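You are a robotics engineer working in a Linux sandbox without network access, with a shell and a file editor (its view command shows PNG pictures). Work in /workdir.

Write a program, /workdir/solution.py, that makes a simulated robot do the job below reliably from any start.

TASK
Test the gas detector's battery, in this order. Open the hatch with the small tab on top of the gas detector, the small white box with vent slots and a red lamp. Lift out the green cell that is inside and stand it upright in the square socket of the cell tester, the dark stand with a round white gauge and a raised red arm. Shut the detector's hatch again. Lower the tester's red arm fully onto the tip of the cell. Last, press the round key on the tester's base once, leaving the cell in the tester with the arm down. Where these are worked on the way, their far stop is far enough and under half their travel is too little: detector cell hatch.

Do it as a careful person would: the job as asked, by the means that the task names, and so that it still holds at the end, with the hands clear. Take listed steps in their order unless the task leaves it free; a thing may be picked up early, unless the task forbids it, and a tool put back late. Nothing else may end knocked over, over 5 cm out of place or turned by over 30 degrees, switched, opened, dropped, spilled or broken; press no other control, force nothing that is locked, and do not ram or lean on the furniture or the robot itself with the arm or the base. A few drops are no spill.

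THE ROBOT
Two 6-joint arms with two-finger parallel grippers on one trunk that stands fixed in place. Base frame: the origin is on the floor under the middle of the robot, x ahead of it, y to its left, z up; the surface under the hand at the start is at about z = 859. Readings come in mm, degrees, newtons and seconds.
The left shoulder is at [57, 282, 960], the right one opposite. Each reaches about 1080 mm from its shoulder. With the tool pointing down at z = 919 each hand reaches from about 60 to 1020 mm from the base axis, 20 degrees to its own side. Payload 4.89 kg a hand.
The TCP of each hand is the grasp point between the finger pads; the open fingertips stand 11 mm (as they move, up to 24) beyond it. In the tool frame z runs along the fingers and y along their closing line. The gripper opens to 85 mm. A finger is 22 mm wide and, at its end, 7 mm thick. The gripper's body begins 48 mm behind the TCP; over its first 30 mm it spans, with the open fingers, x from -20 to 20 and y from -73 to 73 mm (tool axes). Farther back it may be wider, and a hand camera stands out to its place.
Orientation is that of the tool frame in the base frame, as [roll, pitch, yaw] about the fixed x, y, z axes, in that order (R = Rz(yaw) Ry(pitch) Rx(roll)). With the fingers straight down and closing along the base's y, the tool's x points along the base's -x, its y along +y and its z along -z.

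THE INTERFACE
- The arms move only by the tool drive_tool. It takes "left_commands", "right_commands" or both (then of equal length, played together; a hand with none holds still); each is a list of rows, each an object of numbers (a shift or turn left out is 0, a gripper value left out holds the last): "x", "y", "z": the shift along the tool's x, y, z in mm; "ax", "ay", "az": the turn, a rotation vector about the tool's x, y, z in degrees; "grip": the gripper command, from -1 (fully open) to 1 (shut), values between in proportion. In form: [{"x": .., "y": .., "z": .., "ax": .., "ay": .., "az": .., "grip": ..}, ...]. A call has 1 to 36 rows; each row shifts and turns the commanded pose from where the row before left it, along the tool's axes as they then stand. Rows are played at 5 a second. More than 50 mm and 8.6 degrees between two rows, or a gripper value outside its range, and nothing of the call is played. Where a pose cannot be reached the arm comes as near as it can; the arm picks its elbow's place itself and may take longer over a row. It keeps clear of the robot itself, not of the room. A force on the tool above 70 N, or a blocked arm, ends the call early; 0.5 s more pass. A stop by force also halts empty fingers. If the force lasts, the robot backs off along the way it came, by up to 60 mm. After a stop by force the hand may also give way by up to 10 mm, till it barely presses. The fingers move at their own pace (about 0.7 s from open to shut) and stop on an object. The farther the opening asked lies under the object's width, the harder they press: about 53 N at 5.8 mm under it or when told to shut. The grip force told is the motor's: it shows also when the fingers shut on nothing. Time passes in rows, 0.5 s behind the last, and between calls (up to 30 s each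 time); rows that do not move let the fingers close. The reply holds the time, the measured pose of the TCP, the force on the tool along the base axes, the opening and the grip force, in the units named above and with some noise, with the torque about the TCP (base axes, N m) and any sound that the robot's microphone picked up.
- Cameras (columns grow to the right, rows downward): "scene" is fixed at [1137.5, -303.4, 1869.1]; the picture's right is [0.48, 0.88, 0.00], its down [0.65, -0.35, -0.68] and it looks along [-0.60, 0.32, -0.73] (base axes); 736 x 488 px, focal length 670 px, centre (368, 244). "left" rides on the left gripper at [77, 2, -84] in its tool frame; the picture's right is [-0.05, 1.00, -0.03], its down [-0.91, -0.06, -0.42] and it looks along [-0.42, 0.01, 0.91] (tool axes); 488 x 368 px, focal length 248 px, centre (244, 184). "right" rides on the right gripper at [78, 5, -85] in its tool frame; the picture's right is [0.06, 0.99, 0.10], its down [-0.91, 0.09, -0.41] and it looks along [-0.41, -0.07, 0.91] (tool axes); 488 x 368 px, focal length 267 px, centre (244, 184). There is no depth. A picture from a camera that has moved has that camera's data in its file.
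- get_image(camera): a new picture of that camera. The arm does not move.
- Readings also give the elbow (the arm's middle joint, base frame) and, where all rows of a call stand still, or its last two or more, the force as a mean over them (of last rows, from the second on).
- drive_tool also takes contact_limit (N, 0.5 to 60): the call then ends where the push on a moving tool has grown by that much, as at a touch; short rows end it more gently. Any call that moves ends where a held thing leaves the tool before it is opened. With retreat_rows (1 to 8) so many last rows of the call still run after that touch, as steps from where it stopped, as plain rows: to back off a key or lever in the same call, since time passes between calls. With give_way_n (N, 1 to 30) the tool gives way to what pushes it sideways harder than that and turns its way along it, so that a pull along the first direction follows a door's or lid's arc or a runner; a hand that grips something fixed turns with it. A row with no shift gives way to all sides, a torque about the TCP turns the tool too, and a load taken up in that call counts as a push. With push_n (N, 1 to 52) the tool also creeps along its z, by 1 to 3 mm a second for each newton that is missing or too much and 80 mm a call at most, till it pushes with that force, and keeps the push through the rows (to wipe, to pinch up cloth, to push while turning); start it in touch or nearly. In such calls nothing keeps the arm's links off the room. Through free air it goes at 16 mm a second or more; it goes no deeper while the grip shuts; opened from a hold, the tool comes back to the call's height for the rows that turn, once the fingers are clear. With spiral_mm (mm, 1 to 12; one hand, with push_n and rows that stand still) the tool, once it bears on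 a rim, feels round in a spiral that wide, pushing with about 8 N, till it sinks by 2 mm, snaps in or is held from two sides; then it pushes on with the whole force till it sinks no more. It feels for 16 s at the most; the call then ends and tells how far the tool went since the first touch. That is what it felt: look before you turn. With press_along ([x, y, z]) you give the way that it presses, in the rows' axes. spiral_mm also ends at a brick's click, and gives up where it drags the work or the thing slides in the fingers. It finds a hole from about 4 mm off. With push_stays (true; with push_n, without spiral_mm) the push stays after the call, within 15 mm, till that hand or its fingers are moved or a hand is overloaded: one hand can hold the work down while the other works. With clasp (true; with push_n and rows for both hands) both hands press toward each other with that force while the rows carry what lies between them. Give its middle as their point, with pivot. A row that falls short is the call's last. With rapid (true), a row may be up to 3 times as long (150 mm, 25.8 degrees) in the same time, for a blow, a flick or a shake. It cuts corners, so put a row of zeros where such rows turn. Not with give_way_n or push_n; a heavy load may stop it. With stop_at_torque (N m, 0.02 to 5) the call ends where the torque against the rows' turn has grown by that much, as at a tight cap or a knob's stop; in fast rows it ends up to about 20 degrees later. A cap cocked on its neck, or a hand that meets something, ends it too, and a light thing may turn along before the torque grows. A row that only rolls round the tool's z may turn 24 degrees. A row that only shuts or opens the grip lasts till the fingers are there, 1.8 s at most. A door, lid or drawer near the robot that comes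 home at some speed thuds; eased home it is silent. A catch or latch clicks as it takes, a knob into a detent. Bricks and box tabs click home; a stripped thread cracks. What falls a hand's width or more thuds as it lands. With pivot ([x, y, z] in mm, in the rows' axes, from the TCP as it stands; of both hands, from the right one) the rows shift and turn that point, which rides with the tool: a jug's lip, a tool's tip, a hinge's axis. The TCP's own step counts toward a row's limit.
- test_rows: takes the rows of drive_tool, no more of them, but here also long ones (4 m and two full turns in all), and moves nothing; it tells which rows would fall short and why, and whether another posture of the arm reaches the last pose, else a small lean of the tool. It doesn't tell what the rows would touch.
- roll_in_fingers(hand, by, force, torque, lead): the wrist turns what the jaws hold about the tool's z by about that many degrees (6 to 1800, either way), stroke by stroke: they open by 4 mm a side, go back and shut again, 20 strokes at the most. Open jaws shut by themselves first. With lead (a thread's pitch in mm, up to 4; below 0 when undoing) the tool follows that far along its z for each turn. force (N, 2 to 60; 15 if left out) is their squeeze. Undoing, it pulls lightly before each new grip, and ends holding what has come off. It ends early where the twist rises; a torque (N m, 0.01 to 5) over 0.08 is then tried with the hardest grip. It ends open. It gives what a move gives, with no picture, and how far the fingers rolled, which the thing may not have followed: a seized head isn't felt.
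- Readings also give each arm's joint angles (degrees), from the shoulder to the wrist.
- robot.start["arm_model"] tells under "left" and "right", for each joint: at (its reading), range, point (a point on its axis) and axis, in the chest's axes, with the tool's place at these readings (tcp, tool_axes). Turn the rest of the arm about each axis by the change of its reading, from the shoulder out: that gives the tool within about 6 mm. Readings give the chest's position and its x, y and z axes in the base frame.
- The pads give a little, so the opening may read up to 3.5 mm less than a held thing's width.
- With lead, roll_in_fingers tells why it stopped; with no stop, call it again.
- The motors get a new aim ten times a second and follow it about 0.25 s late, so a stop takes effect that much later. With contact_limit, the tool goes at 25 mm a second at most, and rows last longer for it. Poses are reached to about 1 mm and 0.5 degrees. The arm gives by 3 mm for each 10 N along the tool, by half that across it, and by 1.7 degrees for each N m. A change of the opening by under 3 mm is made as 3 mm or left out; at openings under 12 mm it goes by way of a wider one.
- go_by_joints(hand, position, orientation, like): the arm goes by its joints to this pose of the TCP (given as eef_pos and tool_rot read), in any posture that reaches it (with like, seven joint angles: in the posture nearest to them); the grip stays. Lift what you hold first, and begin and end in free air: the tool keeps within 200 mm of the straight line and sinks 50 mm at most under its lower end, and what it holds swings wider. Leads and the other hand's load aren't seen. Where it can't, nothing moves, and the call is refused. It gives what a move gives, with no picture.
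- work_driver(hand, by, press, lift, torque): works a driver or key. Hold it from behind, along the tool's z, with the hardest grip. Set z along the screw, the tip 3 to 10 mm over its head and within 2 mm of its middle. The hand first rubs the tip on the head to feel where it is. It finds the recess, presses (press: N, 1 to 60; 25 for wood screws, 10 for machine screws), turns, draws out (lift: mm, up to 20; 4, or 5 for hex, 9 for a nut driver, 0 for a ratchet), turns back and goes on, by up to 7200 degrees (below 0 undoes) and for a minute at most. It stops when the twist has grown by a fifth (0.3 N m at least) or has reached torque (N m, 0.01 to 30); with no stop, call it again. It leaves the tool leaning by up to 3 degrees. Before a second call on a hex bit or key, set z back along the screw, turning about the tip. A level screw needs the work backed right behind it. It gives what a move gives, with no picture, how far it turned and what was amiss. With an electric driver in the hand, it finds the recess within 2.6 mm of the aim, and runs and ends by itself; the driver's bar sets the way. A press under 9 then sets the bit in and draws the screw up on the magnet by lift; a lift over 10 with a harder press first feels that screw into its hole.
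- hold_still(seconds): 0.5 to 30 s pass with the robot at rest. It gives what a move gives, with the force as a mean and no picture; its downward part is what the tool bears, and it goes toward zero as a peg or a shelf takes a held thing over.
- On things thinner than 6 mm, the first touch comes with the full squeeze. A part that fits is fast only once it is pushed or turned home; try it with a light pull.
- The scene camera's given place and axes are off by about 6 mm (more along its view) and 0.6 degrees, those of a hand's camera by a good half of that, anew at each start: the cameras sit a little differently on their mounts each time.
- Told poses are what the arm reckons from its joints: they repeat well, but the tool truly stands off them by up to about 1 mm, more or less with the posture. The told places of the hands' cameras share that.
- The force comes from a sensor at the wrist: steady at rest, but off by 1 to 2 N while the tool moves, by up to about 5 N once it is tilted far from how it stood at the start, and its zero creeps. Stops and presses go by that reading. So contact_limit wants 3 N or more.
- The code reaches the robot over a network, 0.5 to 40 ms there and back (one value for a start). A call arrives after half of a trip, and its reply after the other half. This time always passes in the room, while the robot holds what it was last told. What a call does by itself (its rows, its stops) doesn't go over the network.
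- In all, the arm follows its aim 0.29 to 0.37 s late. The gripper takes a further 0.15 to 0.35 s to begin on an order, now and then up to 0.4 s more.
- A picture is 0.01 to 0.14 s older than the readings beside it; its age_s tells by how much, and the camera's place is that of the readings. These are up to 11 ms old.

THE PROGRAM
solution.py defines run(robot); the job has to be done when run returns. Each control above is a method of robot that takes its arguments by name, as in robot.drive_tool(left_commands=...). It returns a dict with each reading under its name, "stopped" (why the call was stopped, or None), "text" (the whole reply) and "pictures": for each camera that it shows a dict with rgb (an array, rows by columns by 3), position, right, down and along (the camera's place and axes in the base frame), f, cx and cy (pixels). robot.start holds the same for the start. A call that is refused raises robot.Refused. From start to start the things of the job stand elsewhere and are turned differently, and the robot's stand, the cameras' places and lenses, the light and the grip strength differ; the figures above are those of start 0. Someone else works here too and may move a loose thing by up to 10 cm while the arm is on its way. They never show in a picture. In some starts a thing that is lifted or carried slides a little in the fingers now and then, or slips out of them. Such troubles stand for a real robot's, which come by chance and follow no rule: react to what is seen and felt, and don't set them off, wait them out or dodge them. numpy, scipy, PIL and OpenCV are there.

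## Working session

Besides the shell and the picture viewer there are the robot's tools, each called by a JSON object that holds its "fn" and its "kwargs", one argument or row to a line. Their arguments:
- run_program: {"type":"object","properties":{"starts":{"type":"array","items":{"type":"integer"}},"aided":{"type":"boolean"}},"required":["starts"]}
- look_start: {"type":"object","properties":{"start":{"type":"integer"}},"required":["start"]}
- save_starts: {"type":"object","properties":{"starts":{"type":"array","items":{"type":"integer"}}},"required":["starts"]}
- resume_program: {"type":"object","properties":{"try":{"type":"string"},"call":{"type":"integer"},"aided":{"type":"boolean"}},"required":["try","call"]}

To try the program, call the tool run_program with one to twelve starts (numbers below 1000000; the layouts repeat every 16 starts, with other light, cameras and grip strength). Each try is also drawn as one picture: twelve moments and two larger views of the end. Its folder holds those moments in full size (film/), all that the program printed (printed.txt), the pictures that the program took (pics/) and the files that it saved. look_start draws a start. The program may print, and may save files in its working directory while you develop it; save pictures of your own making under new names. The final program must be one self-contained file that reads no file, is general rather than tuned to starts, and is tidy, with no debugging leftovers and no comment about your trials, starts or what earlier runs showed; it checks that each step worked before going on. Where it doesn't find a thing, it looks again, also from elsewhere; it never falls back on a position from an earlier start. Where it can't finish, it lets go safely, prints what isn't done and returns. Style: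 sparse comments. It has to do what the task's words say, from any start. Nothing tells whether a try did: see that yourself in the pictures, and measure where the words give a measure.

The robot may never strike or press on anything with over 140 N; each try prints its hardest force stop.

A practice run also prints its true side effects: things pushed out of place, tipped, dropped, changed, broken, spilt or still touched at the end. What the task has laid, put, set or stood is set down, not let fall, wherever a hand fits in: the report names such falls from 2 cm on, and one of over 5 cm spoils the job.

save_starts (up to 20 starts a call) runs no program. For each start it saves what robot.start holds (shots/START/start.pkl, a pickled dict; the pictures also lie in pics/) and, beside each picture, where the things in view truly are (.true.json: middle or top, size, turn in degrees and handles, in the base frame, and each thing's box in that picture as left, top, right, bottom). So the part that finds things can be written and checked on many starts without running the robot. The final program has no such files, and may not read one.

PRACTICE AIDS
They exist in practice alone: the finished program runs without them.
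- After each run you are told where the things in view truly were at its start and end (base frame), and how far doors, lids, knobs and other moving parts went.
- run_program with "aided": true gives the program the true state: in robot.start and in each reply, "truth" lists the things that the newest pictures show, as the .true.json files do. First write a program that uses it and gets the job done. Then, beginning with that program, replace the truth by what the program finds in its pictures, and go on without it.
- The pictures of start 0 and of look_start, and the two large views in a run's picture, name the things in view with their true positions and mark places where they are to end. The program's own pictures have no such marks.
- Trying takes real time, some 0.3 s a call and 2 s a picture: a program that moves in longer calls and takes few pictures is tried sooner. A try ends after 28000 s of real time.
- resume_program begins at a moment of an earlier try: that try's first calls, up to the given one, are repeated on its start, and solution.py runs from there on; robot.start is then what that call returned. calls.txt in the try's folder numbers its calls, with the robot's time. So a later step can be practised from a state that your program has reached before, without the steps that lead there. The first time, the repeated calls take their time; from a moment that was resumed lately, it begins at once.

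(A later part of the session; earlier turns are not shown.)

```bash
cd /workdir && md5sum solution.py runs/057_start4800/solution.py runs/058_start4815/solution.py && python -c "import solution; print(callable(solution.run))" && cat runs/05[78]_start48*/printed.txt | sort | uniq -c
```

```text
f7e272f4fda99415a1b9d1903aa37a41  solution.py
f7e272f4fda99415a1b9d1903aa37a41  runs/057_start4800/solution.py
f7e272f4fda99415a1b9d1903aa37a41  runs/058_start4815/solution.py
True
     16 The cell has been tested.
```

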